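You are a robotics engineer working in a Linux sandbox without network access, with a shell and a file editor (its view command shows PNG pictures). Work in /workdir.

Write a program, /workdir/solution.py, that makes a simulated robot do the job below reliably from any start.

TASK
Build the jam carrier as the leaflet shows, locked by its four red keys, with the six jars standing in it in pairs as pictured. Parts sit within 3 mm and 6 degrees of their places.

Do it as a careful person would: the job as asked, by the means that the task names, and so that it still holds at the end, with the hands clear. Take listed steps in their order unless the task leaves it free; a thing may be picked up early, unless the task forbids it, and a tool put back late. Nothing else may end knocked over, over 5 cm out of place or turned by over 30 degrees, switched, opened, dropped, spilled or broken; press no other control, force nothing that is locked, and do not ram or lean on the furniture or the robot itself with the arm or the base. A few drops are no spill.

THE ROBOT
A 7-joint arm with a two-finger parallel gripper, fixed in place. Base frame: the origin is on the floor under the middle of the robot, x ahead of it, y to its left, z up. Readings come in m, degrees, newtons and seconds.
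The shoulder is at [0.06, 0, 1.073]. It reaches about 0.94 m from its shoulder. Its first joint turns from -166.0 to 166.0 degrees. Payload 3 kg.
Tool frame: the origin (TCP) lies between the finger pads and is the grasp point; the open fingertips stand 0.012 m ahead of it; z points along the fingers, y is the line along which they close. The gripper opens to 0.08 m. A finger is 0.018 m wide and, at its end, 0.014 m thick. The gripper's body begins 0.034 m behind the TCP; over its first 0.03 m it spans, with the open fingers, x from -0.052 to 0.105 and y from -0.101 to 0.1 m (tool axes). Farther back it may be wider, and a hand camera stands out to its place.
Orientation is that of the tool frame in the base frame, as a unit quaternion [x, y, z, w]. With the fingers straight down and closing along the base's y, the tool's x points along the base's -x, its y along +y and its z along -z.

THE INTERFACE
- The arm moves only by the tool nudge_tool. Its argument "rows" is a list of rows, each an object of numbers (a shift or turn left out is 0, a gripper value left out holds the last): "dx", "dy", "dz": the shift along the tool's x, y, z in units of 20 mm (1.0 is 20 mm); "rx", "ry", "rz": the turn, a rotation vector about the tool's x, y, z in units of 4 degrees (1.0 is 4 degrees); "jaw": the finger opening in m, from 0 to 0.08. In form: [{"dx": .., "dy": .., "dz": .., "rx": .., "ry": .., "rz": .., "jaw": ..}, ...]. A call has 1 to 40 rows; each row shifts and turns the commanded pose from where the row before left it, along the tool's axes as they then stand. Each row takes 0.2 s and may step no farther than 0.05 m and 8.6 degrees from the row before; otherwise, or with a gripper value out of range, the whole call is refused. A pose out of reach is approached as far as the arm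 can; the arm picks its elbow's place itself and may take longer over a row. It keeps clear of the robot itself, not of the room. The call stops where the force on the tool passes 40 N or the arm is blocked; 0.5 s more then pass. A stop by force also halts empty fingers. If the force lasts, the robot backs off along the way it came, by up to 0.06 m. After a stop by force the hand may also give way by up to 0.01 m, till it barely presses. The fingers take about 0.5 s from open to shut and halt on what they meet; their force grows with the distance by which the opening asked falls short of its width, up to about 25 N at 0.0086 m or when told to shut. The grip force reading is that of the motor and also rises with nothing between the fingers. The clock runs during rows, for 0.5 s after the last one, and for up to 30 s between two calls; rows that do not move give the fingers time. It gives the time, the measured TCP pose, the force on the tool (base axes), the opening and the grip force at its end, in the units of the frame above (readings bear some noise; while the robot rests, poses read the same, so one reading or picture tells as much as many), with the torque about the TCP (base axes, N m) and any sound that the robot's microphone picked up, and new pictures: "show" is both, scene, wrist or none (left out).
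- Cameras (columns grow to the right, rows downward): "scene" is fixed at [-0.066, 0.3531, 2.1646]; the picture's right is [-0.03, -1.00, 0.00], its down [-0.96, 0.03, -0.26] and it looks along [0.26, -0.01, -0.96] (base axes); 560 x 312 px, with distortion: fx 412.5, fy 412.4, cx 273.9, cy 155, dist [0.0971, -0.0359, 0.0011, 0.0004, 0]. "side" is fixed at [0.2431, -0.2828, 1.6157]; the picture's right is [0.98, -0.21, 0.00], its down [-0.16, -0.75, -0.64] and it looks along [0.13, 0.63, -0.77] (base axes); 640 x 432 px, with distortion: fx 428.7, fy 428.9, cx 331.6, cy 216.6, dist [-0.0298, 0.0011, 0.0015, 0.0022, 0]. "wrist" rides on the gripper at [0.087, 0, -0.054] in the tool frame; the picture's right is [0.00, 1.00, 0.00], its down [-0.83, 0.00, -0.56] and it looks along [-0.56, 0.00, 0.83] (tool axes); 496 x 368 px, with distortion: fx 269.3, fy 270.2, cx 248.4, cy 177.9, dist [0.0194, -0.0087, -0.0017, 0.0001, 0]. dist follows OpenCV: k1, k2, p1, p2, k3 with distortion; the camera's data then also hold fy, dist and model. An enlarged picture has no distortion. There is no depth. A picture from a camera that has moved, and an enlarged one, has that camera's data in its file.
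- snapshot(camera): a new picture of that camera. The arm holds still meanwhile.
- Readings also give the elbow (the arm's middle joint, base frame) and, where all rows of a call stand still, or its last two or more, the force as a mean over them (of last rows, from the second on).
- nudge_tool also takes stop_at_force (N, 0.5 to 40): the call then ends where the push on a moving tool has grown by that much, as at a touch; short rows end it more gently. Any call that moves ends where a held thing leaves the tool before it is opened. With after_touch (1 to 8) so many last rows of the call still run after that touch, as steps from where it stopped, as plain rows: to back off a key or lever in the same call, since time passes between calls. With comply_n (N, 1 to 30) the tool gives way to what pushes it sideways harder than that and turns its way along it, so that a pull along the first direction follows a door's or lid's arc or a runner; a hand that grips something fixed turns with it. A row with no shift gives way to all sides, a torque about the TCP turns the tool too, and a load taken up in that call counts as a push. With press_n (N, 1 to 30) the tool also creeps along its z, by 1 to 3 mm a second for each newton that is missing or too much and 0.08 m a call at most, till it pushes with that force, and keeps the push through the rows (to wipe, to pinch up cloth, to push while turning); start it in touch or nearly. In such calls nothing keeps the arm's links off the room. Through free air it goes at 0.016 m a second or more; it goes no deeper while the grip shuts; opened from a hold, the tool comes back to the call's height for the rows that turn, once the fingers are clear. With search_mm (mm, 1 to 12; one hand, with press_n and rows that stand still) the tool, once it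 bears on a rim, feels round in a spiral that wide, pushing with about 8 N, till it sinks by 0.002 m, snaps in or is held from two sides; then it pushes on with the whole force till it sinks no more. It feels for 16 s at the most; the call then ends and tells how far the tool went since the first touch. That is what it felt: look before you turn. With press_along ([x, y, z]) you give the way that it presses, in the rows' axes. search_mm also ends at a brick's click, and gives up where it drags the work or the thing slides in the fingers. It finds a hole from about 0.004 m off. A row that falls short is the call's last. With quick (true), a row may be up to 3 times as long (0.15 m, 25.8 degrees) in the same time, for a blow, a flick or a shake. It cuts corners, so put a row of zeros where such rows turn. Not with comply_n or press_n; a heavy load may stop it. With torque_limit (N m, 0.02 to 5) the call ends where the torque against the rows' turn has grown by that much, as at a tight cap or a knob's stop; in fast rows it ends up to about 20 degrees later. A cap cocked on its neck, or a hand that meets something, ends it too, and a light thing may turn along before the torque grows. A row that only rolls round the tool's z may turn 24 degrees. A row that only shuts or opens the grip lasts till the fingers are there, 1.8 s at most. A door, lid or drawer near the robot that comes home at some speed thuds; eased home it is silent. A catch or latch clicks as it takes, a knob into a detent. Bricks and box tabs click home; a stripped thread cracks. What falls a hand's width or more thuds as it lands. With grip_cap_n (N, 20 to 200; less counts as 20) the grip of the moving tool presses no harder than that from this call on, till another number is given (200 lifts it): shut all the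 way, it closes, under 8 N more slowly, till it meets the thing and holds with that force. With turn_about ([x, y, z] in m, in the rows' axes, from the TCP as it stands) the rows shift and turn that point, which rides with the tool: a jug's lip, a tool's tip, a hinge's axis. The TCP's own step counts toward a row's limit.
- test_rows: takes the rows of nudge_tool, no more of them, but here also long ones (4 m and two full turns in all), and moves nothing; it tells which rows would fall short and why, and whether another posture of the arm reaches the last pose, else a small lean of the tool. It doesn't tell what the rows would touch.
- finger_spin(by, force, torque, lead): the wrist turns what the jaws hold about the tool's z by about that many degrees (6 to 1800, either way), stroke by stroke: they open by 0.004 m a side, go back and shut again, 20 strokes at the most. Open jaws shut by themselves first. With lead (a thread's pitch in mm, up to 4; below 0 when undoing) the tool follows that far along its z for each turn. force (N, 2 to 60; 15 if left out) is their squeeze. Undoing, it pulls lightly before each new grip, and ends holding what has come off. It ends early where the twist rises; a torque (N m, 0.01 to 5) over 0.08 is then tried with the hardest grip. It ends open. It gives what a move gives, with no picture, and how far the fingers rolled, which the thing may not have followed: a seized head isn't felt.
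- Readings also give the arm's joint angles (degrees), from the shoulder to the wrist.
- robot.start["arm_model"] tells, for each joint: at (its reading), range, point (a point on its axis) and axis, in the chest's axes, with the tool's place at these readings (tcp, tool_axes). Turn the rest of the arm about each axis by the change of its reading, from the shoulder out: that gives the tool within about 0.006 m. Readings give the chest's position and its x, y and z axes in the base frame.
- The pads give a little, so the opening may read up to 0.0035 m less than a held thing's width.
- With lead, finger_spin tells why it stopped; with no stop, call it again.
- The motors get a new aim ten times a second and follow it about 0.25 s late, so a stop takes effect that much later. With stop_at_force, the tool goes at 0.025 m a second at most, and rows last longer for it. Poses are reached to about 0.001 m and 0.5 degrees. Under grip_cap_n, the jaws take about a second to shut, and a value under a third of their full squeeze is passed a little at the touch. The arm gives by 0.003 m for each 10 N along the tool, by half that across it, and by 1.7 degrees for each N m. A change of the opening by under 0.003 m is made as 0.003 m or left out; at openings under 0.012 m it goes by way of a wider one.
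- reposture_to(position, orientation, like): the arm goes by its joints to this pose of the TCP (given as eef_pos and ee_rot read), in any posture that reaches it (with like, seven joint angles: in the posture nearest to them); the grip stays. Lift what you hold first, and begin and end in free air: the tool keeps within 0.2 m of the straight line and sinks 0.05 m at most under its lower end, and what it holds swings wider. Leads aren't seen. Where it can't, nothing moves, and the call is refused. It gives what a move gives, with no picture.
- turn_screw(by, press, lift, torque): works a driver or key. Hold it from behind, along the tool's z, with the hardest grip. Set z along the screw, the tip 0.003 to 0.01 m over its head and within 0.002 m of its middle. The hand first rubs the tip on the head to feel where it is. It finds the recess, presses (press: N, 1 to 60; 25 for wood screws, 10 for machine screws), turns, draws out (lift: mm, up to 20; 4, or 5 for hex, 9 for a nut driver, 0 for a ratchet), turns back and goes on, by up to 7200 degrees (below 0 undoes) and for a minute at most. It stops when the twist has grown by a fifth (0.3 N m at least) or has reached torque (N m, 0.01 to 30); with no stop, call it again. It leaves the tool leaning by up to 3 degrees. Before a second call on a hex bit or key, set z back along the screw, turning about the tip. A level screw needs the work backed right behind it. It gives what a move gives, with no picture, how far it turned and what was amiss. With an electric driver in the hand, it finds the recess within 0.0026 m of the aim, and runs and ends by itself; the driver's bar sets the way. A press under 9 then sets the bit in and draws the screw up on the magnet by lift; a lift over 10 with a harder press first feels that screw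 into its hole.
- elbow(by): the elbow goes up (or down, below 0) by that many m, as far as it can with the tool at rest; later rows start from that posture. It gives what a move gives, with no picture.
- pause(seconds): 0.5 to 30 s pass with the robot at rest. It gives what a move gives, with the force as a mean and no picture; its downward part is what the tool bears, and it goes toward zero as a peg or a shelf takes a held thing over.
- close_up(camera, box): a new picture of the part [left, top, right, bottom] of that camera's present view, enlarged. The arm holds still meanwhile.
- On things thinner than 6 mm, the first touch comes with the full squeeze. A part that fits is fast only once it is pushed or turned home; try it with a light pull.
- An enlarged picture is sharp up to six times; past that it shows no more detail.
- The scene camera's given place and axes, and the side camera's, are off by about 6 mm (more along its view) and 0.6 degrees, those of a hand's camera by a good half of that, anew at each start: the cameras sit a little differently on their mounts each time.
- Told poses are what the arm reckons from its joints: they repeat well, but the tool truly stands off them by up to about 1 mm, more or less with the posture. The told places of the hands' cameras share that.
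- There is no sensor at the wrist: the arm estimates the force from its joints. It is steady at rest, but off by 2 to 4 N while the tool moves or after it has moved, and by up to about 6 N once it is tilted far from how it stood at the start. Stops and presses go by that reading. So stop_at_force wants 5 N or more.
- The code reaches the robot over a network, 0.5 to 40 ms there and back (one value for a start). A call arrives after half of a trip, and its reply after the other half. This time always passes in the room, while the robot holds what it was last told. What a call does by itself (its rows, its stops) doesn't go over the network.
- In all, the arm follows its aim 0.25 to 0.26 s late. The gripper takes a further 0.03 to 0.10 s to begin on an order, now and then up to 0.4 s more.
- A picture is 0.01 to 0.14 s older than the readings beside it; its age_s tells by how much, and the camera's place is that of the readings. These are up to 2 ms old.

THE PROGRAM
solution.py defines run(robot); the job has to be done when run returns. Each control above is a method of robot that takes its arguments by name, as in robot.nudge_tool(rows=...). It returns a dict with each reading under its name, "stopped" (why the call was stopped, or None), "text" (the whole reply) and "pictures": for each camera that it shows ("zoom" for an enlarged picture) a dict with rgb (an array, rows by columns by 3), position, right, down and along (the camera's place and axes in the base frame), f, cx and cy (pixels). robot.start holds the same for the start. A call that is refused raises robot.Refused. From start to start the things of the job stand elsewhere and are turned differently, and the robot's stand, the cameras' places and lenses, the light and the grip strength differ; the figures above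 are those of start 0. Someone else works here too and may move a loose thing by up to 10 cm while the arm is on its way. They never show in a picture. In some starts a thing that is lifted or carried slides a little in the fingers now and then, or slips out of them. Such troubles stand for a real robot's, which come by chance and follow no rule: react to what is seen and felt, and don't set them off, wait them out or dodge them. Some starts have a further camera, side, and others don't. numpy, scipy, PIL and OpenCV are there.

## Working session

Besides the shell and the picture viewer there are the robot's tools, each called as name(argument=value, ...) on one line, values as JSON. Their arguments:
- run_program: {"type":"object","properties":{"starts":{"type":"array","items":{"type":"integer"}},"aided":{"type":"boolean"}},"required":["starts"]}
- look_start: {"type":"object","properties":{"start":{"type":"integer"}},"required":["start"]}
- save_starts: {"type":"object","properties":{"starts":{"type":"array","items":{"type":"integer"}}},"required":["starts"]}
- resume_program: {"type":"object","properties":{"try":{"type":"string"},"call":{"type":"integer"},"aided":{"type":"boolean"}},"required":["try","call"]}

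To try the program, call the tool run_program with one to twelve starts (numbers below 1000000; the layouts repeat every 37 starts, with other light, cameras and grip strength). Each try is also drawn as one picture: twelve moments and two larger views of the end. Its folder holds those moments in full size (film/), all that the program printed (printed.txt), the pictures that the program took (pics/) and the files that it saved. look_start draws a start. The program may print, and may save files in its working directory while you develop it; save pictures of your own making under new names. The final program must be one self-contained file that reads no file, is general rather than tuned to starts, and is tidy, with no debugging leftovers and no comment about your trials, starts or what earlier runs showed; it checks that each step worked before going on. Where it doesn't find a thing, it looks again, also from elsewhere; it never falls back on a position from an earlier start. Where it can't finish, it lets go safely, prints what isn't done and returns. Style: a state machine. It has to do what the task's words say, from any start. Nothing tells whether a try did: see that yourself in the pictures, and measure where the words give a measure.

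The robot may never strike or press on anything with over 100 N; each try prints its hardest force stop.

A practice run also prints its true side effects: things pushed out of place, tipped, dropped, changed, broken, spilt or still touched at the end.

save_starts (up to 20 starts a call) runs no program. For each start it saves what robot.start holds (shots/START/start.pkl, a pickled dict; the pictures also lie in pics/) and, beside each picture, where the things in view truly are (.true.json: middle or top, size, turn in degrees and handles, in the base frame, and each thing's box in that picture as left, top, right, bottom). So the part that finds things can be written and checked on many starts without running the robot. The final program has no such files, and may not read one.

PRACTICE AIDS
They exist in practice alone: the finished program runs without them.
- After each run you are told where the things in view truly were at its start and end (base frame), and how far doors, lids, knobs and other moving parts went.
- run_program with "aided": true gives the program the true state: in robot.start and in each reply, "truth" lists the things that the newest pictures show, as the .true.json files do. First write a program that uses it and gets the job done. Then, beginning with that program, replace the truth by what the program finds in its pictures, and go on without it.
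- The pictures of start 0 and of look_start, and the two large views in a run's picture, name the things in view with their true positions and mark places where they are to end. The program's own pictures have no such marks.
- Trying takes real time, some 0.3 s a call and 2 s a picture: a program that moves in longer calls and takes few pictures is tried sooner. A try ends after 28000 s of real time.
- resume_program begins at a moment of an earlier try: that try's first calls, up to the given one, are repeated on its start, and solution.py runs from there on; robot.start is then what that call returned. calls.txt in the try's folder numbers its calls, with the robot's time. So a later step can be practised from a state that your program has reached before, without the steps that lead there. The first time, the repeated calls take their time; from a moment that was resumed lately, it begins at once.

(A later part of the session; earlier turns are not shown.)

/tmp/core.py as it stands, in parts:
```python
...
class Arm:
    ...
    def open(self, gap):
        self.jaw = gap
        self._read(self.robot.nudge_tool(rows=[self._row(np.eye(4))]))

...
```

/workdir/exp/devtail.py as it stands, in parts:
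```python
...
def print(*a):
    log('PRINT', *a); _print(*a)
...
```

```bash
cd /workdir && sed -n 381,713p src/f_job.py
```

```text
        self.go(rack.pose @ leant(slot, 0.7) @ inv(rack.pose) @ shifted(self.arm.tool, 0.5 * Z), speed=15, free=False)
        return self.release

    def slide_on(self):
        """Stands an end on the table before the tenon and takes it anew as it stands."""
        arm, move = self.arm, self.move
        self.observe(apply(move.seat, END.corners), apply(move.entry, END.corners))
        self.put(move.entry, 5, speed=60)
        self.put(move.entry, -1, speed=10, free=False)
        arm.open(move.width + 5)
        self.go(arm.tool)
        arm.open(0)
        return self.slide_home

    def slide_home(self):
        """Slides an end over the table onto the tenon."""
        arm, move, floor = self.arm, self.move, self.world.floor
        outward = unit(move.entry[:3, 3] - move.seat[:3, 3])
        near = apply(move.seat, END.corners[END.corners[:, 2] < 30]), apply(move.entry, END.corners)
        standing = self.in_carrier()
        self.held = inv(arm.tool) @ floor.pose @ shift(*standing[:2, 3]) @ spin(Z, heading(standing[:3, 0]))
        height = arm.tool[2, 3] - 0.3

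        def slide(out, **how):
            now = self.in_carrier()
            goal = shift(*(move.seat[:3, 3] + out * outward)) @ spin(Z, heading(move.seat[:3, 0]) - heading(now[:3, 0]))
            tool = floor.pose @ goal @ shift(*-now[:2, 3]) @ inv(floor.pose) @ arm.tool
            arm.move(shifted(tool, (height - tool[2, 3]) * Z), free=False, speed=20, **how)

        self.observe(*near)
        slide(40)
        for out, within in ((24, 6), (-4, 3.5)):
            slide(out, feel=8)
            self.observe(*near, slack=(5, 1.5))
            self.expect(shifted(move.seat, max(out, 0) * outward), within, [(-24, 0, 18), (24, 0, 18)])
        return self.release

    def drop_key(self):
        """Slides a key down the end's face into the tenon; pushing it against that face also closes the joint."""
        seat = self.move.seat
        outward = unit(seat[:3, 3] * (1, 1, 0))
        hole = apply(seat, box(-20, 20, -28, 28, 10, 20).corners)
        tipped = pose(None, seat[:3, 3]) @ spin(np.cross(Z, outward), 2) @ pose(seat[:3, :3])
        for up in (45, 27):
            self.put(shifted(tipped, 4 * outward), up, speed=2 * up)
            self.observe(hole, slack=(0.3, 1.5))
        flush = shifted(tipped, -3 * outward)
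        self.put(flush, 22.5, speed=12, free=False)
        self.wiggle(shifted(flush, 21 * Z), shifted(flush, 16.5 * Z - 1.5 * outward), [1.2 * Y], 6)
        self.push(shifted(seat, 4 * Z - 4.5 * outward))
        self.expect(shifted(seat, 4 * Z - 4.5 * outward), 3)
        return self.release

    def lower_in(self, narrows):
        """Lowers the held part to its entry, wiggling it through each narrow: the height, and the ways to swing."""
        move = self.move
        seat = apply(move.seat, move.thing.shape.corners)
        self.observe(seat)
        self.put(move.seat, narrows[0][0] + 12, speed=70)
        self.observe(seat)
        for height, swings in narrows:
            self.wiggle(shifted(move.seat, (height + 1) * Z), shifted(move.seat, (height - 4.5) * Z), swings, 4 + 2 * len(swings))
        self.push(move.entry)
        self.observe(seat, slack=(0.4, 0.4))
        self.expect(move.entry, 4)
        return self.release

    def hang_side(self):
        self.observe(apply(self.move.seat, SIDE.corners))
        self.put(self.move.seat, 55, speed=100)
        return self.lower_in([(23, [1.2 * X, 1.1 * Y])])

    def set_divider(self):
        return self.lower_in([(6, [1.1 * Y, 1.1 * X])])

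    def cross_divider(self):
        return self.lower_in([(46, [1.3 * Y]), (18, [1.1 * X])])

    def stand_jar(self):
        seat = self.move.seat
        cell = apply(seat, box(-45, 45, -45, 45, 0, 46).corners)
        self.observe(cell)
        self.put(seat, 56, speed=80)
        self.observe(cell)
        self.push(seat, speed=25)
        self.expect(seat, 4)
        return self.release

    def thread_bar(self):
        """Feeds the bar through the first end until it lies balanced there."""
        move = self.move
        hole = apply(move.seat, box(-8, 8, -25, 25, -15, 31).corners)
        for up in (25, 0):
            self.put(move.entry, up, speed=80)
            self.observe(hole)
        self.wiggle(move.seat @ shift(-134), move.seat @ shift(-125), [1.5 * Z], 10)
        self.push(move.seat @ shift(-110))
        self.observe(hole, slack=(4, 1.5))
        self.expect(move.seat @ shift(-110), 5)
        self.push(move.seat @ shift(2), speed=25)
        self.expect(move.seat @ shift(2), 4)
        return self.release

    def push_bar(self):
        """Feeds the bar on through the second end, feeling ever wider for the hole, or else takes it back to where it balances."""
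        seat = self.move.seat
        self.put(seat @ shift(min((inv(seat) @ self.in_carrier())[0, 3] + 5, -46)), speed=15, free=False)
        for swings in ([2 * Z], [4 * Z], [4 * Z + 1.5 * Y, 4 * Z - 1.5 * Y]):
            self.put(seat @ shift(-46), speed=25, free=False)
            self.observe(apply(seat, box(85, 105, -25, 25, -15, 31).corners), slack=(3, 1.5))
            self.wiggle(seat @ shift(-39), seat @ shift(-28), swings, 12)
            self.push(seat @ shift(3.5))
            if self.miss(seat @ shift(3.5)) < 4:
                return self.rock_bar(self.holding(seat), seat[:3, 0])
        self.put(seat @ shift(-93), speed=25, free=False)
        raise Trouble('the bar does not go through', self.move.thing)

    def centre_bar(self):
        off = apply(self.move.thing.seat, BAR.middle)[0]
        return self.rock_bar(shifted(self.arm.aim, -off * self.world.floor.pose[:3, 0]), np.sign(off) * X)

    def rock_bar(self, tool, side):
        """Brings the bar to rest from one side with a few strokes to and fro, which leave both ends upright."""
        for swing in (-2, 1.3, 0):
            self.go(shifted(tool, swing * self.world.floor.pose[:3, :3] @ side), speed=10, free=False)
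        return self.release

    def pin_bar(self):
        """Sets a key into the bar's hole and draws the bar to the middle with it."""
        world, seat, bar = self.world, self.move.seat, self.world.bar
        hole = apply(seat, box(-22, 22, -25, 25, 4, 35).corners)
        for up in (48, 28):
            self.put(shifted(seat, 5 * unit(seat[:3, 3] * (1, 1, 0))), up, speed=2 * up)
            picture = self.observe(hole, slack=(0.3, 1))
            fit = Fit(BAR, bar.pose, [picture], (1.2, 0.5, 1.5, 0.3, 0.1, 0.2), None, world.bodies(bar), HANDLE_BAR.colour)
            bar.pose, bar.seat = fit.pose, inv(world.floor.pose) @ fit.pose
        goal = pose(seat[:3, :3], min(apply(bar.seat, [(-108.5, 0, -4), (108.5, 0, -4)]),
                                      key=lambda point: np.linalg.norm(point - seat[:3, 3])))
        self.wiggle(shifted(goal, 21 * Z), shifted(goal, 14.5 * Z), [1.2 * Y, 1.3 * X], 12)
        self.push(shifted(goal, 11 * Z))
        self.expect(shifted(goal, 11 * Z), 3)
        self.push(shifted(seat, 3 * Z))
        self.expect(shifted(seat, 3 * Z), 2.5)
        return self.release

    # ------------------------------------------------------------ states: checking and mending

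    def let_go(self, room=5):
        arm, thing = self.arm, self.move.thing
        self.world.note(thing, arm.tool @ self.held)
        self.held = None
        arm.open(self.move.width + min(room, self.move.hold.room))

    def release(self):
        self.let_go(5 if self.move.step else 10)
        return self.withdraw

    def withdraw(self):
        arm = self.arm
        if self.move.hold.drop.back:
            self.go(arm.aim @ shift(0, 0, -self.move.hold.drop.back), speed=20)
        self.go(shifted(arm.aim, 25 * Z), speed=40)
        self.last_look = arm.picture(np.vstack([self.move.thing.corners + 20 * d for d in AROUND]))
        self.go(shifted(arm.aim, (HOVER - 25) * Z - arm.aim[:3, 2] * (8, 8, 0)))
        return self.verify

    def verify(self):
        """Looks whether the thing has stayed where it was put."""
        world, move, thing = self.world, self.move, self.move.thing
        if move.step is None and thing is not world.floor:
            thing.pose = move.entry
            if thing.stance:
                self.study(thing)
            fit = self.sight(thing, [self.last_look], 1 if thing.stance else 3)
            if fit.support < 0.35:
                raise Trouble(f'the {thing.kind.name} has not stayed where it was put', thing)
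            thing.pose = fit.pose
            return self.choose
        self.may_drag = False
        if move.step:
            world.note(thing, world.floor.pose @ move.seat)
        pictures = self.look_round(thing.middle, 300, thing=thing)
        self.see_carrier(pictures + [self.last_look], (6, 3), but=[CARRIER_END])
        if move.step and thing is not world.bar:
            fit = self.measure(thing, move.seat, pictures + [self.last_look] * (thing.kind is not CARRIER_END or not pictures))
            thing.pose = fit.pose
            if not self.seated(thing, move.seat, fit, move.step.within):
                raise Trouble(f'the {thing.kind.name} is not in its place', thing if fit.support < 0.35 else None)
            self.count_in(move)
        if world.bar.seat is not None and not self.see_bar(pictures):
            raise Trouble('the bar is not in its place', world.bar)
        self.troubles.clear()
        self.watch(pictures)
        return self.choose

    def count_in(self, move):
        """Notes that a step is done."""
        move.thing.seat = move.seat
        self.world.place_carrier(self.world.floor.pose)
        self.steps.remove(move.step)
        self.troubles, self.tries = [], 0

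    def measure(self, thing, seat, pictures):
        """Fits a part at or above its seat."""
        fits = []
        for up, loose in ((0, 1.5), (0, 5), (15, 7)):
            if not fits or fits[-1].support < 0.55:
                turn = min(np.degrees(loose / thing.shape.radius), 1.5 * loose)
                fits.append(Fit(thing.kind.sight, self.world.floor.pose @ shifted(seat, up * Z), pictures,
                                (loose, loose, loose, turn, turn, 0.01 if thing.kind in JARS else turn), None,
                                self.world.bodies(thing), thing.kind.colour))
        return max(fits, key=lambda f: f.support - 0.1 * fits.index(f))

    def seated(self, thing, seat, fit, within, least=0.35):
        middle = shift(*thing.shape.middle)
        off = six_of(inv(self.world.floor.pose @ seat @ middle) @ fit.pose @ middle)
        return fit.support > least and np.hypot(*off[:2]) < within and -5 < off[2] < 3 and np.linalg.norm(off[3:]) < 2 * within

    def inspect(self):
        """Looks at the finished carrier from both sides and tells what is amiss."""
        world = self.world
        middle = apply(world.floor.pose, (0, 0, 80))
        ahead = heading(middle - self.arm.kinematics.shoulder)
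        pictures = []
        for side in (-125, -55, 55, 125):
            turn = heading(world.floor.pose[:3, 0]) + side - ahead
            pictures += self.look_at(middle, 340, (turn, turn - 15, turn + 15), (50, 62, 74, 86))
        self.see_carrier(pictures, (4, 3), but=[CARRIER_END])
        if self.see_bar(pictures) and self.due():
            return self.choose
        for thing in world.built():
            fit = self.measure(thing, thing.seat, pictures)
            if fit.seen > 30 and not self.seated(thing, thing.seat, fit, 5, 0.25):
                print(f'The {thing.kind.name} does not look as if it is in its place.')
        return None

    def back_off(self):
        """Draws the hand out of where it is, with the part if it still has it."""
        arm, move = self.arm, self.move
        if self.carried and arm.gap < move.width / 2:
            self.lost.append(self.carried)
            self.let_go()
        elif self.carried and move.method in SLIDES:
            self.let_go()
        elif self.carried and move.step:
            back = (move.entry[:3, 3] - move.seat[:3, 3]) * (1, 1, 0)
            way = (move.entry[:3, 3] - self.in_carrier()[:3, 3]) @ unit(back)
            if 0 < way < np.linalg.norm(back) + 10 and arm.tool[2, 3] < self.holding(move.entry)[2, 3] + 10:
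                arm.move(shifted(arm.tool, way * self.world.floor.pose[:3, :3] @ unit(back)), speed=25, free=False)
        elif not self.carried and move and arm.jaw == 0:
            arm.open(max(arm.gap + 6, move.width + move.hold.room))
        if move and not self.carried and move.hold.pick.back and apart(arm.tool, move.thing.pose @ move.hold.pose)[0] < 30:
            arm.move(arm.tool @ shift(0, 0, -move.hold.pick.back), speed=25, free=False)
        rise = np.clip(self.world.table + 230 - arm.tool[2, 3], 30, HOVER)
        arm.move(shifted(arm.tool, 25 * Z), speed=30, free=False)
        arm.move(shifted(arm.tool, (rise - 25) * Z - arm.tool[:3, 2] * (8, 8, 0)), speed=100)

    def recover(self):
        if self.troubles[-1].lost:
            self.lost.append(self.troubles[-1].lost)
        if self.move and self.move.method == 'pin_bar' and self.carried and self.arm.gap > 8:
            self.lost.append(self.world.bar)
        self.back_off()
        return self.resume

    def resume(self):
        """Takes up the job again where it can; a part that keeps giving trouble is put down to be taken anew."""
        if self.world.outline is None:
            return self.survey
        outdated = self.carried and self.move.step and self.move.step is not self.due()
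        if outdated or self.carried and (len(self.troubles) % 3 == 0 or len(self.troubles) >= PATIENCE):
            return self.put_away
        if self.lost:
            return self.search
        self.see_carrier(self.look_round(self.world.floor.middle, 340), (8, 5))
        return self.carry if self.carried else self.choose

    def put_away(self):
        move = self.planner.park(self.carried, [Hold(0, inv(self.held), self.move.width, self.move.hold.room)])
        if move is None:
            raise Trouble(f'there is no place to put the {self.carried.kind.name} down')
        self.move = move
        return self.bring

    def search(self):
        """Looks for a thing that has been moved or has fallen: first near where it was, then all over the table."""
        world, move, thing = self.world, self.move, self.lost[0]
        place = np.r_[thing.middle[:2], world.table]
        distance = 400 - 45 * (len(self.troubles) % 3)
        pictures = self.look_round(place, distance, elevations=(58, 72)) + self.look_at(place, distance, (0, 30, -30), (80,))
        self.lost = [t for t in self.lost if t is not thing]
        if thing is world.bar and thing.seat is not None and self.see_bar(pictures):
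            return self.resume
        if move and move.step in self.steps and move.thing is thing:
            fit = self.measure(thing, move.seat, pictures)
            if fit.support > 0.55 and fit.seen > 20 and self.seated(thing, move.seat, fit, move.step.within):
                self.count_in(move)
                return self.resume
        kind, known = thing.kind, world.known(*world.built()) if thing is world.floor else world.known(thing)
        if thing is world.floor and all(side.seat is not None for side in world.of(CARRIER_SIDE)):
            kind = LOADED_CARRIER
        T = recognise(kind, pictures, known, place, 200, fallen=True) if pictures else None
        if T is None:
            middle, more = self.look_over_table()
            T = recognise(kind, pictures + more, known, middle, 650, fallen=True)
        if T is None:
            raise Trouble(f'the {thing.kind.name} is not to be found', thing)
        if thing is world.floor:
            world.place_carrier(min((T @ turn for turn in BOTH_WAYS), key=lambda found: apart(found, thing.pose)[1]))
        else:
            thing.pose, thing.seat = T, None
            self.study(thing)
            world.note(thing, thing.pose)
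        self.watch(pictures)
        return self.resume

    def give_up(self):
        """Sets down what is in the hand, lifts the hand and tells what is left to do."""
        arm = self.arm
        if self.carried:
            arm.move(shifted(arm.tool, (self.world.table - arm.tool[2, 3]) * Z), speed=25, feel=8, free=False)
            self.let_go(10)
        self.back_off()
        left = [step.kind.name for step in self.steps]
        if len(left) > 2 or self.due() in (THREAD_BAR, PUSH_BAR, CENTRE_BAR):
            left.append(HANDLE_BAR.name)
        print(f'Stopped because {self.troubles[-1]}. Not done:', ', '.join(left) or 'the last look')
        return None


def run(robot):
    job = Job(robot)
    job.run(job.survey)
```

```bash
cd /workdir && cat src/d_world.py
```

```text
# ---------------------------------------------------------------- the things

UPRIGHT = np.eye(4)
BOTH_WAYS = (UPRIGHT, spin(Z, 180))


def grasp(x, z, lean=0.0, back=0.0):
    """The tool's pose on a part, closing along the part's y. A positive lean lifts the camera."""
    return shift(x, 0, z) @ DOWN @ spin(Y, lean) @ shift(0, 0, -back)


def resting(shape, turn):
    """The pose of a shape that lies on the table, turned so."""
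    return shifted(turn, -apply(turn, shape.corners)[:, 2].min() * Z)


# A way for the hand to a part: the number of the part's pose, and how much of the way runs along the fingers, not upright.
Access = collections.namedtuple('Access', 'number back', defaults=(0, 0))
# A grasp with its cost, the width of what it grips and how much wider the fingers open. The planner adds `pick` and `drop`.
Hold = collections.namedtuple('Hold', 'cost pose width room pick drop', defaults=(14, Access(), Access()))
Slot = collections.namedtuple('Slot', 'rack y width lean', defaults=[0])


class Kind:
    """A sort of thing: how it looks, the grasps that build it in and the hand's span round it.

    `rests` are the ways it can be put down, the handiest first; `regrips` are further grasps to turn it from one to another.
    `double` is a turn after which it looks nearly the same.
    """

    def __init__(self, name, shape, colour, count=1, grasps=(), regrips=(), rests=(), period=180, sight=None, span=(0, 0),
                 double=None):
        self.name, self.shape, self.colour, self.count, self.sight = name, shape, colour, count, sight or shape
        self.grasps, self.regrips, self.period, self.double = list(grasps), list(regrips), period, double
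        self.rests = [UPRIGHT] + [resting(shape, turn) for turn in rests]
        self.reach = np.array([(x, y, 0) for x in (-1, 0, 1) for y in (-1, 0, 1)]) * np.r_[span, 0]
        self.turns = [spin(Z, a) for a in range(0, 360, max(period, 10))]


ON_EDGE, ON_FACE, ON_HEAD = spin(Y, 90), spin(X, 90), spin(X, 180)
KEY_GRASPS = [Hold(cost, grasp(x, z, lean), 16) for cost, x, z, lean in (
    (0, -5, 35, 0), (0.3, -6, 35, -20), (0.5, -8, 38, -41), (0.5, -10, 38, -38), (1, -10.5, 38, -42), (1, 0, 41, 0),
    (1, 3, 35, 25), (1.5, 8, 37, 45), (1, -10, 33, -60), (1, -8, 30, -75), (1.5, -7, 30, -90), (2, 10, 33, 60), (2, 7, 30, 90))]
KEY_REGRIPS = [Hold(hold.cost + 1, spin(Z, 90) @ hold.pose, 16) for hold in KEY_GRASPS + [
    Hold(cost, grasp(x, z, lean), 16) for cost, x, z, lean in ((2, -9.5, 8, -118), (3, 9.5, 7, 143), (2, 0, 8, 180))]] + [
    Hold(4 + back / 4, spin(Z, turn) @ grasp(0, 29, lean, back), 16, 10)
    for turn in (0, 90) for lean in range(-160, 181, 20) for back in (5.5, 9, 12)]
JAR_GRASPS = [Hold(abs(lean) / 15, grasp(0, 72, lean, abs(lean) / 20), 45) for lean in (0, 8, 15, -15, 22, 30, -30, 45, -45)]
JAR_REGRIPS = [Hold(2 + abs(abs(lean) - 50) / 20, grasp(0, z, lean, 5), 52)
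               for z, lean in ((47, 45), (47, -45), (45, 60), (45, -60), (45, 75), (25, 135), (25, -135))] + [
    Hold(7, grasp(0, z, lean, 7), 52, 10) for z in (22, 42) for lean in (70, 90, 110, -70, -90, -110)]
END_GRASPS = [Hold(abs(lean) / 8, grasp(0, 152, lean), 10) for lean in (0, 10, -10, 20, -20, 30, -30, 45, -45, 60, -60)]
END_REGRIPS = [Hold(y, shift(0, y, 151.75) @ inv(ON_FACE) @ turn @ DOWN, 14.5, 3.2) for y in (8.5, 11) for turn in BOTH_WAYS]
BAR_GRASPS = [Hold(abs(lean + 18) / 10, grasp(-20, 15, lean, abs(lean) / 10), 20) for lean in (-18, -10, 0, 15, 30)]
ROLLED = shift(0, 0, 8) @ inv(ON_FACE) @ shift(0, 0, -8)
BAR_REGRIPS = [Hold(3 + abs(lean) / 10, ROLLED @ grasp(x, 16, lean, abs(lean) / 10), 16) for x in (0, 30) for lean in (0, 20, -20, 40)]


def plate(name, shape, colour, count, grasps):
    """A kind of thin plate. One that lies flat is taken by its edges, stood on end in the rack and then taken by its faces."""
    length, half, height = shape.high
    flip = shift(0, 0, height) @ ON_HEAD
    faces = [Hold(3 + 2 * abs(share) + abs(lean - 45) / 30, grasp(share * length, height - 5, lean), 2 * half)
             for share in (0, 0.3, -0.3, 0.7, -0.7) for lean in (60, 45, 30, 0, -20)]
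    edges = [Hold(4 + abs(share - 0.15) + abs(lean) / 30 + up / 5, side @ shift(0, 0, height / 2) @ inv(ON_FACE)
                  @ grasp(share * length, up - half + 9 * np.sin(np.radians(abs(lean))) + 12 * np.cos(np.radians(lean)), lean), height, 10)
             for side in (UPRIGHT, flip @ spin(Z, 180)) for share in (0.15, -0.15, 0.6, -0.6)
             for lean in (0, 20, -20, 40, -40) for up in (-3, 1, 2)]
    return Kind(name, shape, colour, count, [Hold(cost, hold, 2 * half) for cost, hold in grasps],
                faces + [hold._replace(pose=flip @ hold.pose) for hold in faces] + edges, [ON_EDGE, ON_FACE], double=flip)


CARRIER_FLOOR = Kind('floor', FLOOR, 'wood', 1, [Hold(0, grasp(x, 20) @ turn, 48) for x in (-111, 111) for turn in BOTH_WAYS])
CARRIER_END = Kind('end', END, 'wood', 2, END_GRASPS, END_REGRIPS, [ON_FACE])
CARRIER_SIDE = plate('side', SIDE, 'green', 2, [(abs(x + 33) / 20 + abs(lean) / 8, grasp(x, 38, lean))
                                                for x in (-33, -10, 15) for lean in (0, 15, -15)])
LONG_DIVIDER = plate('long divider', LONG, 'wood', 1, [(abs(x - 22) / 4, grasp(x, 35)) for x in (20, 22, 24)])
SHORT_DIVIDER = plate('short divider', SHORT, 'wood', 2, [(0, grasp(x, 39, lean)) for x in (35, 38, 41) for lean in (38, 42, 46, 50)])
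HANDLE_BAR = Kind('bar', BAR, 'wood', 1, BAR_GRASPS, BAR_REGRIPS, [ON_FACE], span=(55, 105), double=ROLLED)
HANDLE_BAR.turns += [turn @ resting(BAR, ON_HEAD) for turn in BOTH_WAYS]
RED_KEY = Kind('key', KEY, 'red', 4, KEY_GRASPS, KEY_REGRIPS, [ON_EDGE, ON_FACE, ON_HEAD], span=(50, 50), double=spin(Z, 90))
JARS = [Kind(name + ' jar', JAR, colour, 2, JAR_GRASPS, JAR_REGRIPS, [ON_EDGE, ON_HEAD], period=1, sight=LID)
        for name, colour in (('damson', 'purple'), ('quince', 'yellow'), ('tomato', 'red'))]
RACK_OF_ENDS = Kind('rack of the ends', END_RACK, 'brown')
RACK_OF_SIDES = Kind('rack of the sides', SIDE_RACK, 'brown')
KEY_BLOCK = Kind('key block', BLOCK, 'wood')
STANDING_LEAFLET = Kind('leaflet', LEAFLET, 'paper', period=360)
KINDS = [CARRIER_FLOOR, RACK_OF_SIDES, RACK_OF_ENDS, *JARS, KEY_BLOCK, HANDLE_BAR, STANDING_LEAFLET, RED_KEY]
RACKED = {RACK_OF_ENDS: [(CARRIER_END, 0, -25), (CARRIER_END, 0, 25)],
          RACK_OF_SIDES: [(CARRIER_SIDE, 0, 20), (CARRIER_SIDE, 0, 60), (LONG_DIVIDER, 0, -20),
                          (SHORT_DIVIDER, -71, -60), (SHORT_DIVIDER, 71, -60)]}
PLATES = (CARRIER_SIDE, LONG_DIVIDER, SHORT_DIVIDER)
SLOTS = [Slot(RACK_OF_ENDS, -25, 11), Slot(RACK_OF_ENDS, 25, 11), Slot(RACK_OF_SIDES, 60, 9), Slot(RACK_OF_SIDES, 20, 9),
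         Slot(RACK_OF_SIDES, -20, 5), Slot(RACK_OF_SIDES, -60, 5)]
LOADED_CARRIER = Kind('carrier', HUNG_SIDES, 'green')


class Thing:
    """`seat` is the pose in the carrier, once the thing is built in."""

    def __init__(self, kind, T):
        self.kind, self.shape, self.pose, self.seat = kind, kind.shape, T, None

    @property
    def middle(self):
        return apply(self.pose, self.shape.middle)

    @property
    def corners(self):
        return apply(self.pose, self.shape.corners)

    @property
    def stance(self):
        """The number of the rest that the thing is in; one more than there are if it is tilted."""
        likeness = [max(self.pose[2, :3] @ (rest @ turn)[2, :3] for turn in self.kind.turns) for rest in self.kind.rests]
        return int(np.argmax(likeness + [0.98]))

    @property
    def sight(self):
        """The part of the shape by which the thing is best seen."""
        return self.kind.sight if self.pose[2, 2] > 0.9 else self.shape

    @property
    def level_frame(self):
        """A frame at the thing's middle with z up and x along the thing."""
        along = self.pose[:3, 0] if abs(self.pose[2, 0]) < 0.7 else self.pose[:3, 2]
        return shift(*self.middle) @ spin(Z, heading(along))


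class World:
    """What is known of the things on the table."""

    def __init__(self, table):
        self.table, self.things = table, []
        self.floor = self.outline = None

    def of(self, kind):
        return [t for t in self.things if t.kind is kind]

    def built(self):
        return [t for t in self.things if t.seat is not None]

    def bodies(self, *but):
        return [(t.shape, t.pose) for t in self.things if t not in but]

    def known(self, *but):
        return [(t.shape, t.pose, t.kind.colour) for t in self.things if t not in but]

    def obstacles(self, *but):
        return Obstacles(self.bodies(*but), self.table)

    def add(self, kind, T):
        thing = Thing(kind, T)
        self.things.append(thing)
        self.things += [Thing(part, T @ shift(x, y, 8)) for part, x, y in RACKED.get(kind, ())]
        if kind is CARRIER_FLOOR:
            self.floor, thing.seat = thing, UPRIGHT
        return thing

    @property
    def bar(self):
        return self.of(HANDLE_BAR)[0]

    def note(self, thing, T):
        """Takes note of a thing's pose. The bar counts as built in wherever it hangs in an end."""
        if thing is self.floor:
            self.place_carrier(T)
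        thing.pose = T
        if thing.kind is HANDLE_BAR:
            thing.seat = inv(self.floor.pose) @ T if self.ends_passed() else None

    def ends_passed(self):
        """The number of ends that the bar passes through."""
        holes = apply(inv(self.bar.pose) @ self.floor.pose, [(-95, 0, 136), (95, 0, 136)])
        return (np.abs(holes - BAR.middle) < (121, 7, 7)).all(1).sum()

    def place_carrier(self, T):
        for thing in self.built():
            thing.pose = T @ thing.seat

    def inside(self, points, beyond=0.0):
        """How far each point is within the outline of the things as first found, widened on the sides away from the robot."""
        normals, offsets = self.outline[:, :2], self.outline[:, 2]
        return -(points[..., :2] @ normals.T + offsets - beyond * (offsets < 0)).max(-1)


def calibrate(pictures, floor):
    """The hand camera's true mount and the floor's pose: roughly from the floor's edges, then with the finger pads' too."""
    still = copy.copy(pictures[0])
    still.rgb, still.maps, still.tool, still.in_front = np.median([p.rgb for p in pictures], 0), {}, UPRIGHT, []
    slack, best = np.array([4, 4, 7, 0.4, 0.4, 0.4, 20, 20, 20, 0.01, 0.01, 10]), np.zeros(12)

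    def placed(picture, x):
        picture.camera = picture.tool @ CAMERA @ motion(x[:6])
        return UPRIGHT if picture is still else floor @ motion(x[6:])

    def misses(x):
        return np.concatenate([x / slack] + [weight * (edges.predicted(placed(edges.picture, x)) - found)
                                             for edges, found, weight in sightings])

    for used, loose in ((pictures, 5), (pictures + [still], 2)):
        sightings = []
        for picture in used:
            shape, spacing, weight = (PADS, 2.0, 3) if picture is still else (FLOOR, 4.0, 1)
            fit = Fit(shape, placed(picture, best), [picture], (loose, loose, 5, 0.3, 0.3, loose / 5))
            if fit.support > 0.4 and fit.seen > 20:
                edges = Edges(picture, shape, fit.pose, spacing=spacing).read()
                found, merit = edges.match(np.zeros(edges.count), 0.5)
                sightings.append((edges, found, np.sqrt(merit * weight)))
        for _ in range(4):
            miss, J = slopes(lambda d: misses(best + d), 12)
            best = best - np.linalg.lstsq(J, miss, rcond=None)[0]
    if len(sightings) < 5 or sightings[-1][0].picture is not still or misses(best).std() > 0.7:
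        raise Trouble('the pictures of the floor do not agree')
    return CAMERA @ motion(best[:6]), floor @ motion(best[6:])


def table_grey(pictures):
    """The colour cast of the camera, from the grey table that fills most of its view."""
    chroma = np.vstack([p.chroma()[::4, ::4].reshape(-1, 2) + p.grey for p in pictures])
    grey = np.zeros(2)
    for reach in (0.2, 0.1, 0.06):
        grey = np.median(chroma[np.linalg.norm(chroma - grey, axis=1) < reach], 0)
    return tuple(grey)


def recognise(kind, pictures, known, middle, radius, fallen=False, hints=()):
    """The likeliest pose of a thing of that kind on a patch of the table, or None; `hints` are poses worth a try."""
    def search(shape, colour, where=middle, reach=radius, least=0.45):
        rests = kind.rests if fallen or kind is RED_KEY else kind.rests[:1]
        patch, fits = Search(pictures, colour, known, where, reach), []
        for most, tumbled in [(2, False), (4, False), (8, False)] + [(4, True)] * fallen:
            if not any(fit.merit > least + 0.15 + 0.2 * tumbled for fit in fits):
                guesses = [T for rest in rests for T in patch.guesses(shape, rest, 360 if rests[1:] else kind.period, most, tumbled)]
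                fits += [fit for fit in (patch.fit(shape, T, tumbled) for T in guesses) if fit.support > least / 2]
        fits += [patch.fit(shape, T, True) for T in hints]
        best = max(fits, key=lambda fit: fit.merit, default=None)
        return best.pose if best and best.merit > least else None

    if kind is RACK_OF_ENDS:
        return search(RACKED_ENDS, 'wood')
    if kind is RACK_OF_SIDES:
        plate = search(RACK_PLATE, 'brown', least=0.1)
        sides = None if plate is None else search(RACKED_SIDES, 'green', plate[:3, 3], 120, 0.3)
        return None if sides is None else min(sides, sides @ shift(0, 80) @ spin(Z, 180), key=lambda T: apart(T, plate)[0])
    return search(kind.shape, kind.colour, least=0.2 if kind in JARS else 0.45)
```

```bash
cd /workdir && ls runs/025_start5 | grep -v '^p[0-9]' | head -40; cat tools/st.py; cat tools/tr.sh; cat exp/x_drop.py
```

```text
calls.txt
film
film.png
fits.pkl
log.txt
pics
printed.txt
recs.pkl
solution.py
state_0032.pkl
state_0051.pkl
state_0069.pkl
state_0103.pkl
state_0129.pkl
state_0163.pkl
state_0197.pkl
state_0229.pkl
state_0272.pkl
state_0305.pkl
state_0333.pkl
state_0380.pkl
state_0411.pkl
state_0440.pkl
state_0475.pkl
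state_0537.pkl
state_0569.pkl
state_0611.pkl
state_0646.pkl
state_0695.pkl
state_0711.pkl
state_0727.pkl
state_0743.pkl
state_0759.pkl
state_0775.pkl
state_0791.pkl
state_0807.pkl
state_0823.pkl
state_end.pkl
"""offline: job from a saved state"""
import sys; sys.path.insert(0,'/workdir/tools')
from show import *
KN={v.name:v for v in list(vars(core).values())+JARS if isinstance(v,Kind)}
def state(path):
    d=load(path); w=World(d['table']); w.outline=d['outline']
    for n,T,seat in d['things']:
        t=Thing(KN[n],T); t.seat=seat; w.things.append(t)
    w.floor=(w.of(CARRIER_FLOOR) or [None])[0]
    kin=Kinematics(d['start']); steps=leaflet_steps()
    return d,w,kin,Planner(w,kin),[steps[k] for k in (d['left'] if 'v2' in d else [k-2*(k>16) for k in d['left'] if k not in (15,16)])]
#!/bin/bash
# tr.sh RUNDIR : troubles only
grep -E "TROUBLE|STOP|REFUSED|SOUND|PRINT|INJECT|FOUND" $1/log.txt | sed 's/ q \[.*//; s/the commanded pose.*//; s/the force on the tool/F/' | cut -c1-${2:-140} | uniq | head -${3:-40}


# ---- development only: let go of things at random to test the recoveries
DROP = dict(end=0.35, side=0.4, divider=0.35)
_inj = dict(rng=None, done=set())
def _lose(job, poses):
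    arm = job.arm; arm.jaw = min(job.move.width + 9, 80)
    arm.move(*poses); arm.open(arm.jaw); arm.open(0)
    log('   INJECT', job.move.thing.kind.name, 'lowest %.0f' % (apply(arm.tool @ job.held, job.move.thing.shape.corners)[:, 2].min() - job.world.table), 'in carrier', apply(job.in_carrier(), job.move.thing.shape.middle), 'gap %.1f' % arm.gap)
    raise Trouble('let go on purpose')
_lift0, _bring0 = Job.lift, Job.bring
def _lift1(self):
    if _inj['rng'] is None: _inj['rng'] = np.random.default_rng(int(abs(self.arm.mount[:3, 3]).sum() * 1000) + SEED)
    rng, m = _inj['rng'], self.move; key = (len(self.steps), m.thing.kind.name); _inj['at'] = None
    p = [v for k, v in DROP.items() if k in m.thing.kind.name]
    if m.step and key not in _inj['done']:
        _inj['done'].add(key)
        if p and rng.random() < p[0]:
            if rng.random() < 0.25:
                self.go(shifted(self.arm.aim, rng.uniform(5, 25) * Z), speed=60); _lose(self, [shifted(self.arm.aim, 15 * Z)])
            _inj['at'] = rng.uniform(0.1, 0.95)
    return _lift0(self)
def _bring1(self):
    at, _inj['at'] = _inj.get('at'), None
    if at is None: return _bring0(self)
    arm = self.arm
    def follow(sweep, goal):
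        del arm.follow
        k = max(int(at * (len(sweep) - 1)), 1); T = arm.kinematics.forward(sweep)[0]
        Arm.follow(arm, sweep[:k + 1], T[k])
        _lose(self, list(T[min(k + 1, len(sweep) - 1):][:3]))
    arm.follow = follow
    return _bring0(self)
Job.lift, Job.bring = _lift1, _bring1
SEED = 0
```

```bash
cd /workdir && cat src/c_arm.py
```

```text
# ---------------------------------------------------------------- the arm

DOWN = pose(np.diag([-1.0, 1.0, -1.0]))
CAMERA = shift(86.7, 0, -53.8) @ spin(Y, -34.2) @ spin(Z, 90)


class Trouble(Exception):
    """A step has not gone as it should; `lost` is a thing that has to be found again."""

    def __init__(self, message, lost=None):
        super().__init__(message)
        self.lost = lost


class Kinematics:
    def __init__(self, start):
        model = start['arm_model']
        chest = pose(np.array(start['chest axes']).T, np.array(start['chest position']) * 1000)
        self.at, self.range = np.array(model['at']), np.array(model['range'])
        self.points = apply(chest, np.array(model['point']) * 1000)
        self.axes = unit(np.array(model['axis']) @ chest[:3, :3].T)
        self.tool = chest @ pose(Rotation.from_matrix(np.array(model['tool_axes']).T).as_matrix(), np.array(model['tcp']) * 1000)
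        self.shoulder = self.points[0]

    def forward(self, q):
        """For rows of joint angles: the tool's poses, and the points and axes of the joints."""
        turns = Rotation.from_rotvec((np.radians(q - self.at)[..., None] * self.axes).reshape(-1, 3))
        links = np.tile(np.eye(4), (len(q), 7, 1, 1))
        links[..., :3, :3] = turns.as_matrix().reshape(len(q), 7, 3, 3)
        links[..., :3, 3] = self.points - (links[..., :3, :3] @ self.points[..., None])[..., 0]
        for k in range(1, 7):
            links[:, k] = links[:, k - 1] @ links[:, k]
        points = (links[..., :3, :3] @ self.points[..., None])[..., 0] + links[..., :3, 3]
        return links[:, 6] @ self.tool, points, (links[..., :3, :3] @ self.axes[..., None])[..., 0]

    def solve(self, poses):
        """Joint angles for some tool poses, and the degrees each has to spare (below 0: out of reach).

        The elbow stays up unless a joint comes near its limit.
        """
        poses = np.array(poses)
        q, spare = self.settle(poses, self._guess(poses, 0.0))
        for swivel in (30.0, -30.0, 55.0, -55.0):
            tight = np.flatnonzero((spare < 12) & (q[:, 3] > 42))
            if len(tight):
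                other, more = self.settle(poses[tight], self._guess(poses[tight], swivel))
                more -= abs(swivel) / 20
                better = more > spare[tight]
                q[tight[better]], spare[tight[better]] = other[better], more[better]
        return q, spare

    def _guess(self, poses, swivel):
        wrist = poses[:, :3, 3] - 200 * poses[:, :3, 2] - self.shoulder
        q = np.tile([0.0, 15, swivel, 110, 0, 55, 0], (len(poses), 1))
        q[:, 0] = heading(wrist.T) - swivel
        twist = self.forward(q)[0][:, :3, :3].transpose(0, 2, 1) @ poses[:, :3, :3]
        roll = np.degrees(np.arctan2(twist[:, 1, 0] - twist[:, 0, 1], twist[:, 0, 0] + twist[:, 1, 1]))
        q[:, 6] = roll * np.sign(self.axes[6] @ self.tool[:3, 2])
        return q

    def settle(self, poses, q):
        """Like solve, but from given joint angles and keeping the elbow's swivel."""
        poses, q = np.array(poses), np.array(q, float)
        swivel, middle = q[:, 2].copy(), self.range[6].mean()
        for _ in range(24):
            tool, points, axes = self.forward(q)
            turn = Rotation.from_matrix(poses[:, :3, :3] @ tool[:, :3, :3].transpose(0, 2, 1)).as_rotvec()
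            error = np.c_[(poses - tool)[:, :3, 3] / 300, turn, np.radians(swivel - q[:, 2])]
            J = np.concatenate([np.cross(axes, tool[:, None, :3, 3] - points) / 300, axes,
                                np.broadcast_to(np.eye(7)[2][:, None], (len(q), 7, 1))], 2)
            step = np.degrees(np.linalg.solve(J @ J.transpose(0, 2, 1) + 1e-3 * np.eye(7), J @ error[..., None])[..., 0])
            q += step * np.minimum(1, 25 / np.abs(step).max(1, keepdims=True).clip(1e-9))
            q[:, 3] = q[:, 3].clip(28, 179)
        q[:, 4], q[:, 6] = wrap(q[:, 4]), middle + wrap(q[:, 6] - middle)
        spare = np.minimum(q - self.range[:, 0], self.range[:, 1] - q).min(1)
        spare = np.minimum(spare, q[:, 3] - 30)
        return q, np.where(np.abs(error[:, :6]).max(1) < 0.003, spare, -99.0)


@functools.lru_cache
def hand_blocks(gap):
    """The empty hand as boxes: their frames in the tool's frame, and their half sizes."""
    def block(x0, x1, y0, y1, z0, z1):
        return shift((x0 + x1) / 2, (y0 + y1) / 2, (z0 + z1) / 2), np.array([x1 - x0, y1 - y0, z1 - z0]) / 2

    blocks = [block(-21, 21, -102, 102, -50, -34), block(-30, 30, -102, 102, -102, -50),
              block(-52, -28, -19, 19, -87, -45), block(-45, 45, -45, 45, -240, -102), block(-35, 35, -95, 0, -175, -110),
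              block(-12, 12, 0, 102, -118, -102), (CAMERA @ shift(0, 0, -6), np.array([14.0, 14.0, 16.0])),
              (shift(56, 0, -79) @ spin(Y, -22), np.array([38.0, 8.0, 8.0]))]
    for turn in (spin(Z, 0), spin(Z, 180)):
        for x, y0, y1, z0, z1 in ((9, 0, 14, -7, 12), (10.5, 6, 21, -16, -7), (10.5, 11, 27, -34, -16)):
            frame, half = block(-x, x, gap / 2 + y0, gap / 2 + y1, z0, z1)
            blocks.append((turn @ frame, half))
    return np.array([frame for frame, _ in blocks]), np.array([half for _, half in blocks])


def blocks_of(gap, load):
    """The hand as boxes, with one more for a load that is given as its shape and its pose in the hand."""
    frames, halves = hand_blocks(round(gap))
    if load is None:
        return frames, halves
    shape, within = load
    return np.vstack([frames, [within @ shift(*shape.middle)]]), np.vstack([halves, (shape.high - shape.low) / 2])


def box_distance(points, half):
    d = np.abs(points) - half
    return np.linalg.norm(d.clip(0), axis=-1) + d.max(-1).clip(None, 0)


class Obstacles:
    """The table and the things on it, to be kept clear of."""
    FAR = 30.0

    def __init__(self, bodies, table):
        self.table = table
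        points = np.vstack([np.empty((0, 3))] + [apply(T, shape.cloud) for shape, T in bodies])
        self.points = points[points[:, 2] > table + 4].astype(np.float32)

    def clearance(self, tool, gap, load=None):
        """How near the hand and its load come to anything."""
        frames, halves = blocks_of(gap, load)
        frames = tool @ frames
        extents = (np.abs(frames[:, :3, :3]) @ halves[..., None])[..., 0]
        lows, highs = frames[:, :3, 3] - extents, frames[:, :3, 3] + extents
        least = min(self.FAR, lows[:, 2].min() - self.table)
        points = self._within(self.points, lows.min(0) - least, highs.max(0) + least) if least > 0 else []
        for frame, half, low, high in zip(frames, halves, lows, highs) if len(points) else ():
            near = self._within(points, low - max(least, 0), high + max(least, 0))
            if len(near):
                least = min(least, box_distance(apply(inv(frame), near), half).min())
        return least

    def arm_clearance(self, joints):
        """How near the wrist and the forearm come to anything."""
        balls = np.linspace(joints[5], joints[3], 6)[:4]
        near = self._within(self.points, balls.min(0) - 100, balls.max(0) + 100)
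        least = np.linalg.norm(near[::3, None] - balls, axis=2).min() if len(near) else np.inf
        return min(least, balls[:, 2].min() - self.table) - 70

    @staticmethod
    def _within(points, low, high):
        for k in (2, 0, 1):
            points = points[(points[:, k] > low[k]) & (points[:, k] < high[k])]
        return points


class Relief:
    """A map of how high the things stand, widened by a safe margin, to tell how low the loaded hand can pass."""
    CELL, HALF, MARGIN = 10.0, 160, 25.0

    def __init__(self, obstacles, gap, load):
        heights = np.full((2 * self.HALF,) * 2, obstacles.table, np.float32)
        np.maximum.at(heights, self._cells(obstacles.points), obstacles.points[:, 2])
        self.heights = cv2.dilate(heights, np.uint8(np.hypot(*np.mgrid[-3:4, -3:4]) < 3.7)) + self.MARGIN
        self.points = np.vstack([apply(frame, list(itertools.product(*[np.linspace(-h, h, int(h / 14) + 2) for h in half])))
                                 for frame, half in zip(*blocks_of(gap, load))])

    def _cells(self, points):
        return tuple(np.clip(points[..., k] / self.CELL + self.HALF, 0, 2 * self.HALF - 1).astype(int) for k in (0, 1))

    def lowest(self, tool, offsets=np.zeros(3)):
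        """The least height for the tool in this pose, or for each of some level offsets from it."""
        points = apply(tool, self.points).astype(np.float32)
        return tool[2, 3] + (self.heights[self._cells(points + np.float32(offsets)[..., None, :])] - points[:, 2]).max(-1)


class Arm:
    """Moves the tool through poses and takes pictures."""

    def __init__(self, robot):
        self.robot = robot
        self.kinematics = Kinematics(robot.start)
        self.mount, self.grey = CAMERA, (0.0, 0.0)
        self._read(robot.start)
        self.aim, self.drift, self.jaw = self.tool, 0.5, self.gap

    def _read(self, reply):
        self.tool = pose(Rotation.from_quat(reply['ee_rot']).as_matrix(), np.array(reply['eef_pos']) * 1000)
        self.joints, self.gap = np.array(reply['joint angles']), reply['finger_gap'] * 1000
        self.force, self.stopped = np.array(reply['wrist_force']), reply['stopped']
        return reply

    def _row(self, step):
        row = dict(zip(('dx', 'dy', 'dz', 'rx', 'ry', 'rz'), (six_of(step) / (20, 20, 20, 4, 4, 4)).tolist()))
        return dict(row, jaw=float(np.clip(self.jaw, 0, 80)) / 1000)

    def move(self, *poses, speed=200.0, feel=None, free=True):
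        """Goes straight from pose to pose; tells whether it got to the end.

        With `feel` it stops at a push of so many newtons. `free` says that nothing should bear on the tool.
        """
        path = [self.aim]
        for goal in poses:
            start = path[-1]
            distance, angle = apart(start, goal)
            count = int(max(distance / speed, angle / min(38.0, 0.5 * speed + 3)) * 5) + 1
            path += [between(start, goal, (k + 1) / count) for k in range(count)]
        options = {} if feel is None else dict(stop_at_force=float(feel))
        for first in range(0, len(path) - 1, 40):
            part = path[first:first + 41]
            self._read(self.robot.nudge_tool(rows=[self._row(inv(a) @ b) for a, b in zip(part, part[1:])], **options))
            self.aim = part[-1]
            distance, angle = apart(self.aim, self.tool)
            if self.stopped or distance > 12 or angle > 5:
                self.aim, self.drift = self.tool, 0.5
                return False
        if free and poses:
            trust = 1.0 if apart(self.aim, self.tool)[0] > 2.5 else self.drift ** 2 / (self.drift ** 2 + 0.3 ** 2)
            self.aim = between(self.aim, self.tool, trust)
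            self.drift = 0.3 if trust == 1.0 else max(self.drift * np.sqrt(1 - trust), 0.13)
        return True

    def follow(self, sweep, goal):
        """Goes to a goal by way of some joint angles, which are kept to where the posture matters."""
        across, done = self.kinematics.forward(sweep)[0], 0
        if not self._close_in(across[0]):
            return False
        if abs(sweep[-1, 2] - sweep[0, 2]) > 25 or np.abs(sweep[:, 4]).max() > 75:
            for stop in range(1, len(sweep)):
                onward = sweep[done:stop + 2]
                straight = self.kinematics.forward(np.linspace(onward[0], onward[-1], len(onward)))[0]
                if stop + 1 == len(sweep) or np.abs(straight - across[done:stop + 2])[:, :3, 3].max() > 7 \
                        or (np.abs(onward[-1] - onward[0]) > (35, 35, 40, 50, 80, 70, 130)).any():
                    done = stop if self._repose(across[stop], sweep[stop]) else done
                    if self.stopped:
                        return False
        return self.move(*across[:done:-2][::-1]) and self._close_in(goal)

    def _close_in(self, T):
        return apart(self.aim, T)[0] < 1 or self.move(T, speed=110)

    def _repose(self, T, joints):
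        """Goes to a pose by the joints; tells whether the robot has taken that order."""
        try:
            self._read(self.robot.reposture_to(position=(T[:3, 3] / 1000).tolist(), like=joints.tolist(),
                                               orientation=Rotation.from_matrix(T[:3, :3]).as_quat().tolist()))
        except self.robot.Refused:
            return False
        self.aim, self.drift = self.tool, 0.5
        return True

    def open(self, gap):
        self.jaw = gap
        self._read(self.robot.nudge_tool(rows=[self._row(np.eye(4))]))

    def picture(self, points=None, most=5.0):
        """A picture from the hand camera, enlarged as far as it still shows these points."""
        whole = self.robot.start['pictures']['wrist']
        size = np.array(whole['rgb'].shape[1::-1])
        data = None
        if points is not None:
            seen = apply(inv(self.tool @ self.mount), points)
            pixels = np.clip(seen[:, :2] / seen[:, 2:].clip(1) * whole['f'] + (whole['cx'], whole['cy']), 0, size)
            share = max(np.max((np.ptp(pixels, axis=0) + 16) / size), 1 / most)
            if share < 0.8:
                corner = np.clip((pixels.min(0) + pixels.max(0) - share * size) / 2, 0, size - share * size)
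                window = np.r_[corner, corner + share * size].tolist()
                data = self.robot.close_up(camera='wrist', box=window)['pictures']['zoom']
        if data is None:
            data = self.robot.snapshot(camera='wrist')['pictures']['wrist']
        return Picture(data, self.tool, self.mount, fingers(self.tool, self.gap), self.grey)
```

```bash
cd /workdir && ls runs/025_start5/film; python -c "
from PIL import Image
ims=[Image.open(f'runs/025_start{s}/film.png') for s in (5,6,9)]
print([i.size for i in ims])
"; tools/tr.sh runs/025_start5 150 40
```

```text
00_0s.png
01_56s.png
02_119s.png
03_147s.png
04_212s.png
05_292s.png
06_410s.png
07_572s.png
08_802s.png
09_940s.png
10_1106s.png
11_1298s.png
[(1280, 1000), (1280, 1000), (1280, 1000)]
FOUND key [9, 10] (array([495.9, 305.9, 759.9]), 'up', array([0., -0., 1.]))
FOUND key [11, 12] (array([390.5, 266.2, 759.5]), 'up', array([0., 0., 1.]))
FOUND key [13, 14] (array([556.1, 263.7, 759.6]), 'up', array([-0., 0., 1.]))
FOUND key [15, 16] (array([564.9, 89.3, 763.2]), 'up', array([0. , -0.1, 1.]))
INJECT end lowest 49 in carrier [-123.2 1.9 128.9] gap 0.0
TROUBLE let go on purpose call 84 pic 32
FOUND end [33, 34, 35] (array([447.9, 479. , 769.4]), 'up', array([-0., 1., 0.]))
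FOUND end [36, 37] (array([447.2, 479.2, 769.2]), 'up', array([-0., 1., 0.]))
INJECT side lowest 74 in carrier [277.6 104.1 98.5] gap 0.0
TROUBLE let go on purpose call 287 pic 89
FOUND side [90, 91, 92] (array([126.6, 596.9, 770.8]), 'up', array([0. , 0.4, 0.9]))
FOUND side [93, 94] (array([126.3, 596.8, 771.7]), 'up', array([0. , 0.4, 0.9]))
SOUND ['heard: thud']
INJECT short divider lowest 206 in carrier [140.8 68.6 264.4] gap 0.0
TROUBLE let go on purpose call 455 pic 140
FOUND short divider [141, 142] (array([352. , 613.1, 741.6]), 'up', array([0., 1., 0.]))
FOUND short divider [143, 144] (array([351.8, 613.1, 742.8]), 'up', array([-0., 1., -0.]))
STOP nudge_tool stopped in row 4: the arm was blocked; 
TROUBLE the hand did not get through: stopped in row 4: the arm was blocked; 
TROUBLE the hand did not get through: None call 517 pic 156
STOP nudge_tool stopped in row 12: the held thing left the tool; 
SOUND ['heard: thud']
TROUBLE the arm was stopped on its way: stopped in row 12: the held thing left the tool; 
FOUND short divider [165, 166] (array([278.8, 585.4, 742.4]), 'up', array([-0., 1., -0.]))
FOUND short divider [167, 168] (array([279.3, 585.1, 744.3]), 'up', array([-0., 1., -0.]))
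STOP nudge_tool stopped in row 10: F changed by as much as was asked; 
TROUBLE the hand did not get through: None call 584 pic 174
STOP reposture_to the held thing left the tool; 
TROUBLE the arm was stopped on its way: the held thing left the tool; 
FOUND short divider [175, 176, 177] (array([277. , 494.1, 742.]), 'up', array([-0., 1., -0.]))
FOUND short divider [178, 179] (array([277.1, 493.7, 742.6]), 'up', array([-0., 1., 0.]))
STOP nudge_tool stopped in row 10: F changed by as much as was asked; 
FOUND short divider [190, 191] (array([123.2, 698.1, 805.2]), 'up', array([0.9, 0.3, 0.]))
TROUBLE no way is found to bring the short divider to its place call 695 pic 201
FOUND short divider [202, 203, 204] (array([352.3, 613.3, 741.8]), 'up', array([-0., 1., -0.]))
FOUND short divider [205, 206] (array([351.6, 612.9, 742.6]), 'up', array([-0., 1., -0.]))
TROUBLE no way is found to bring the short divider to its place call 711 pic 208
FOUND short divider [209, 210, 211] (array([352.2, 613. , 741.6]), 'up', array([-0., 1., -0.]))
FOUND short divider [212, 213] (array([351.8, 613.2, 742.6]), 'up', array([-0., 1., -0.]))
TROUBLE no way is found to bring the short divider to its place call 727 pic 215
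```

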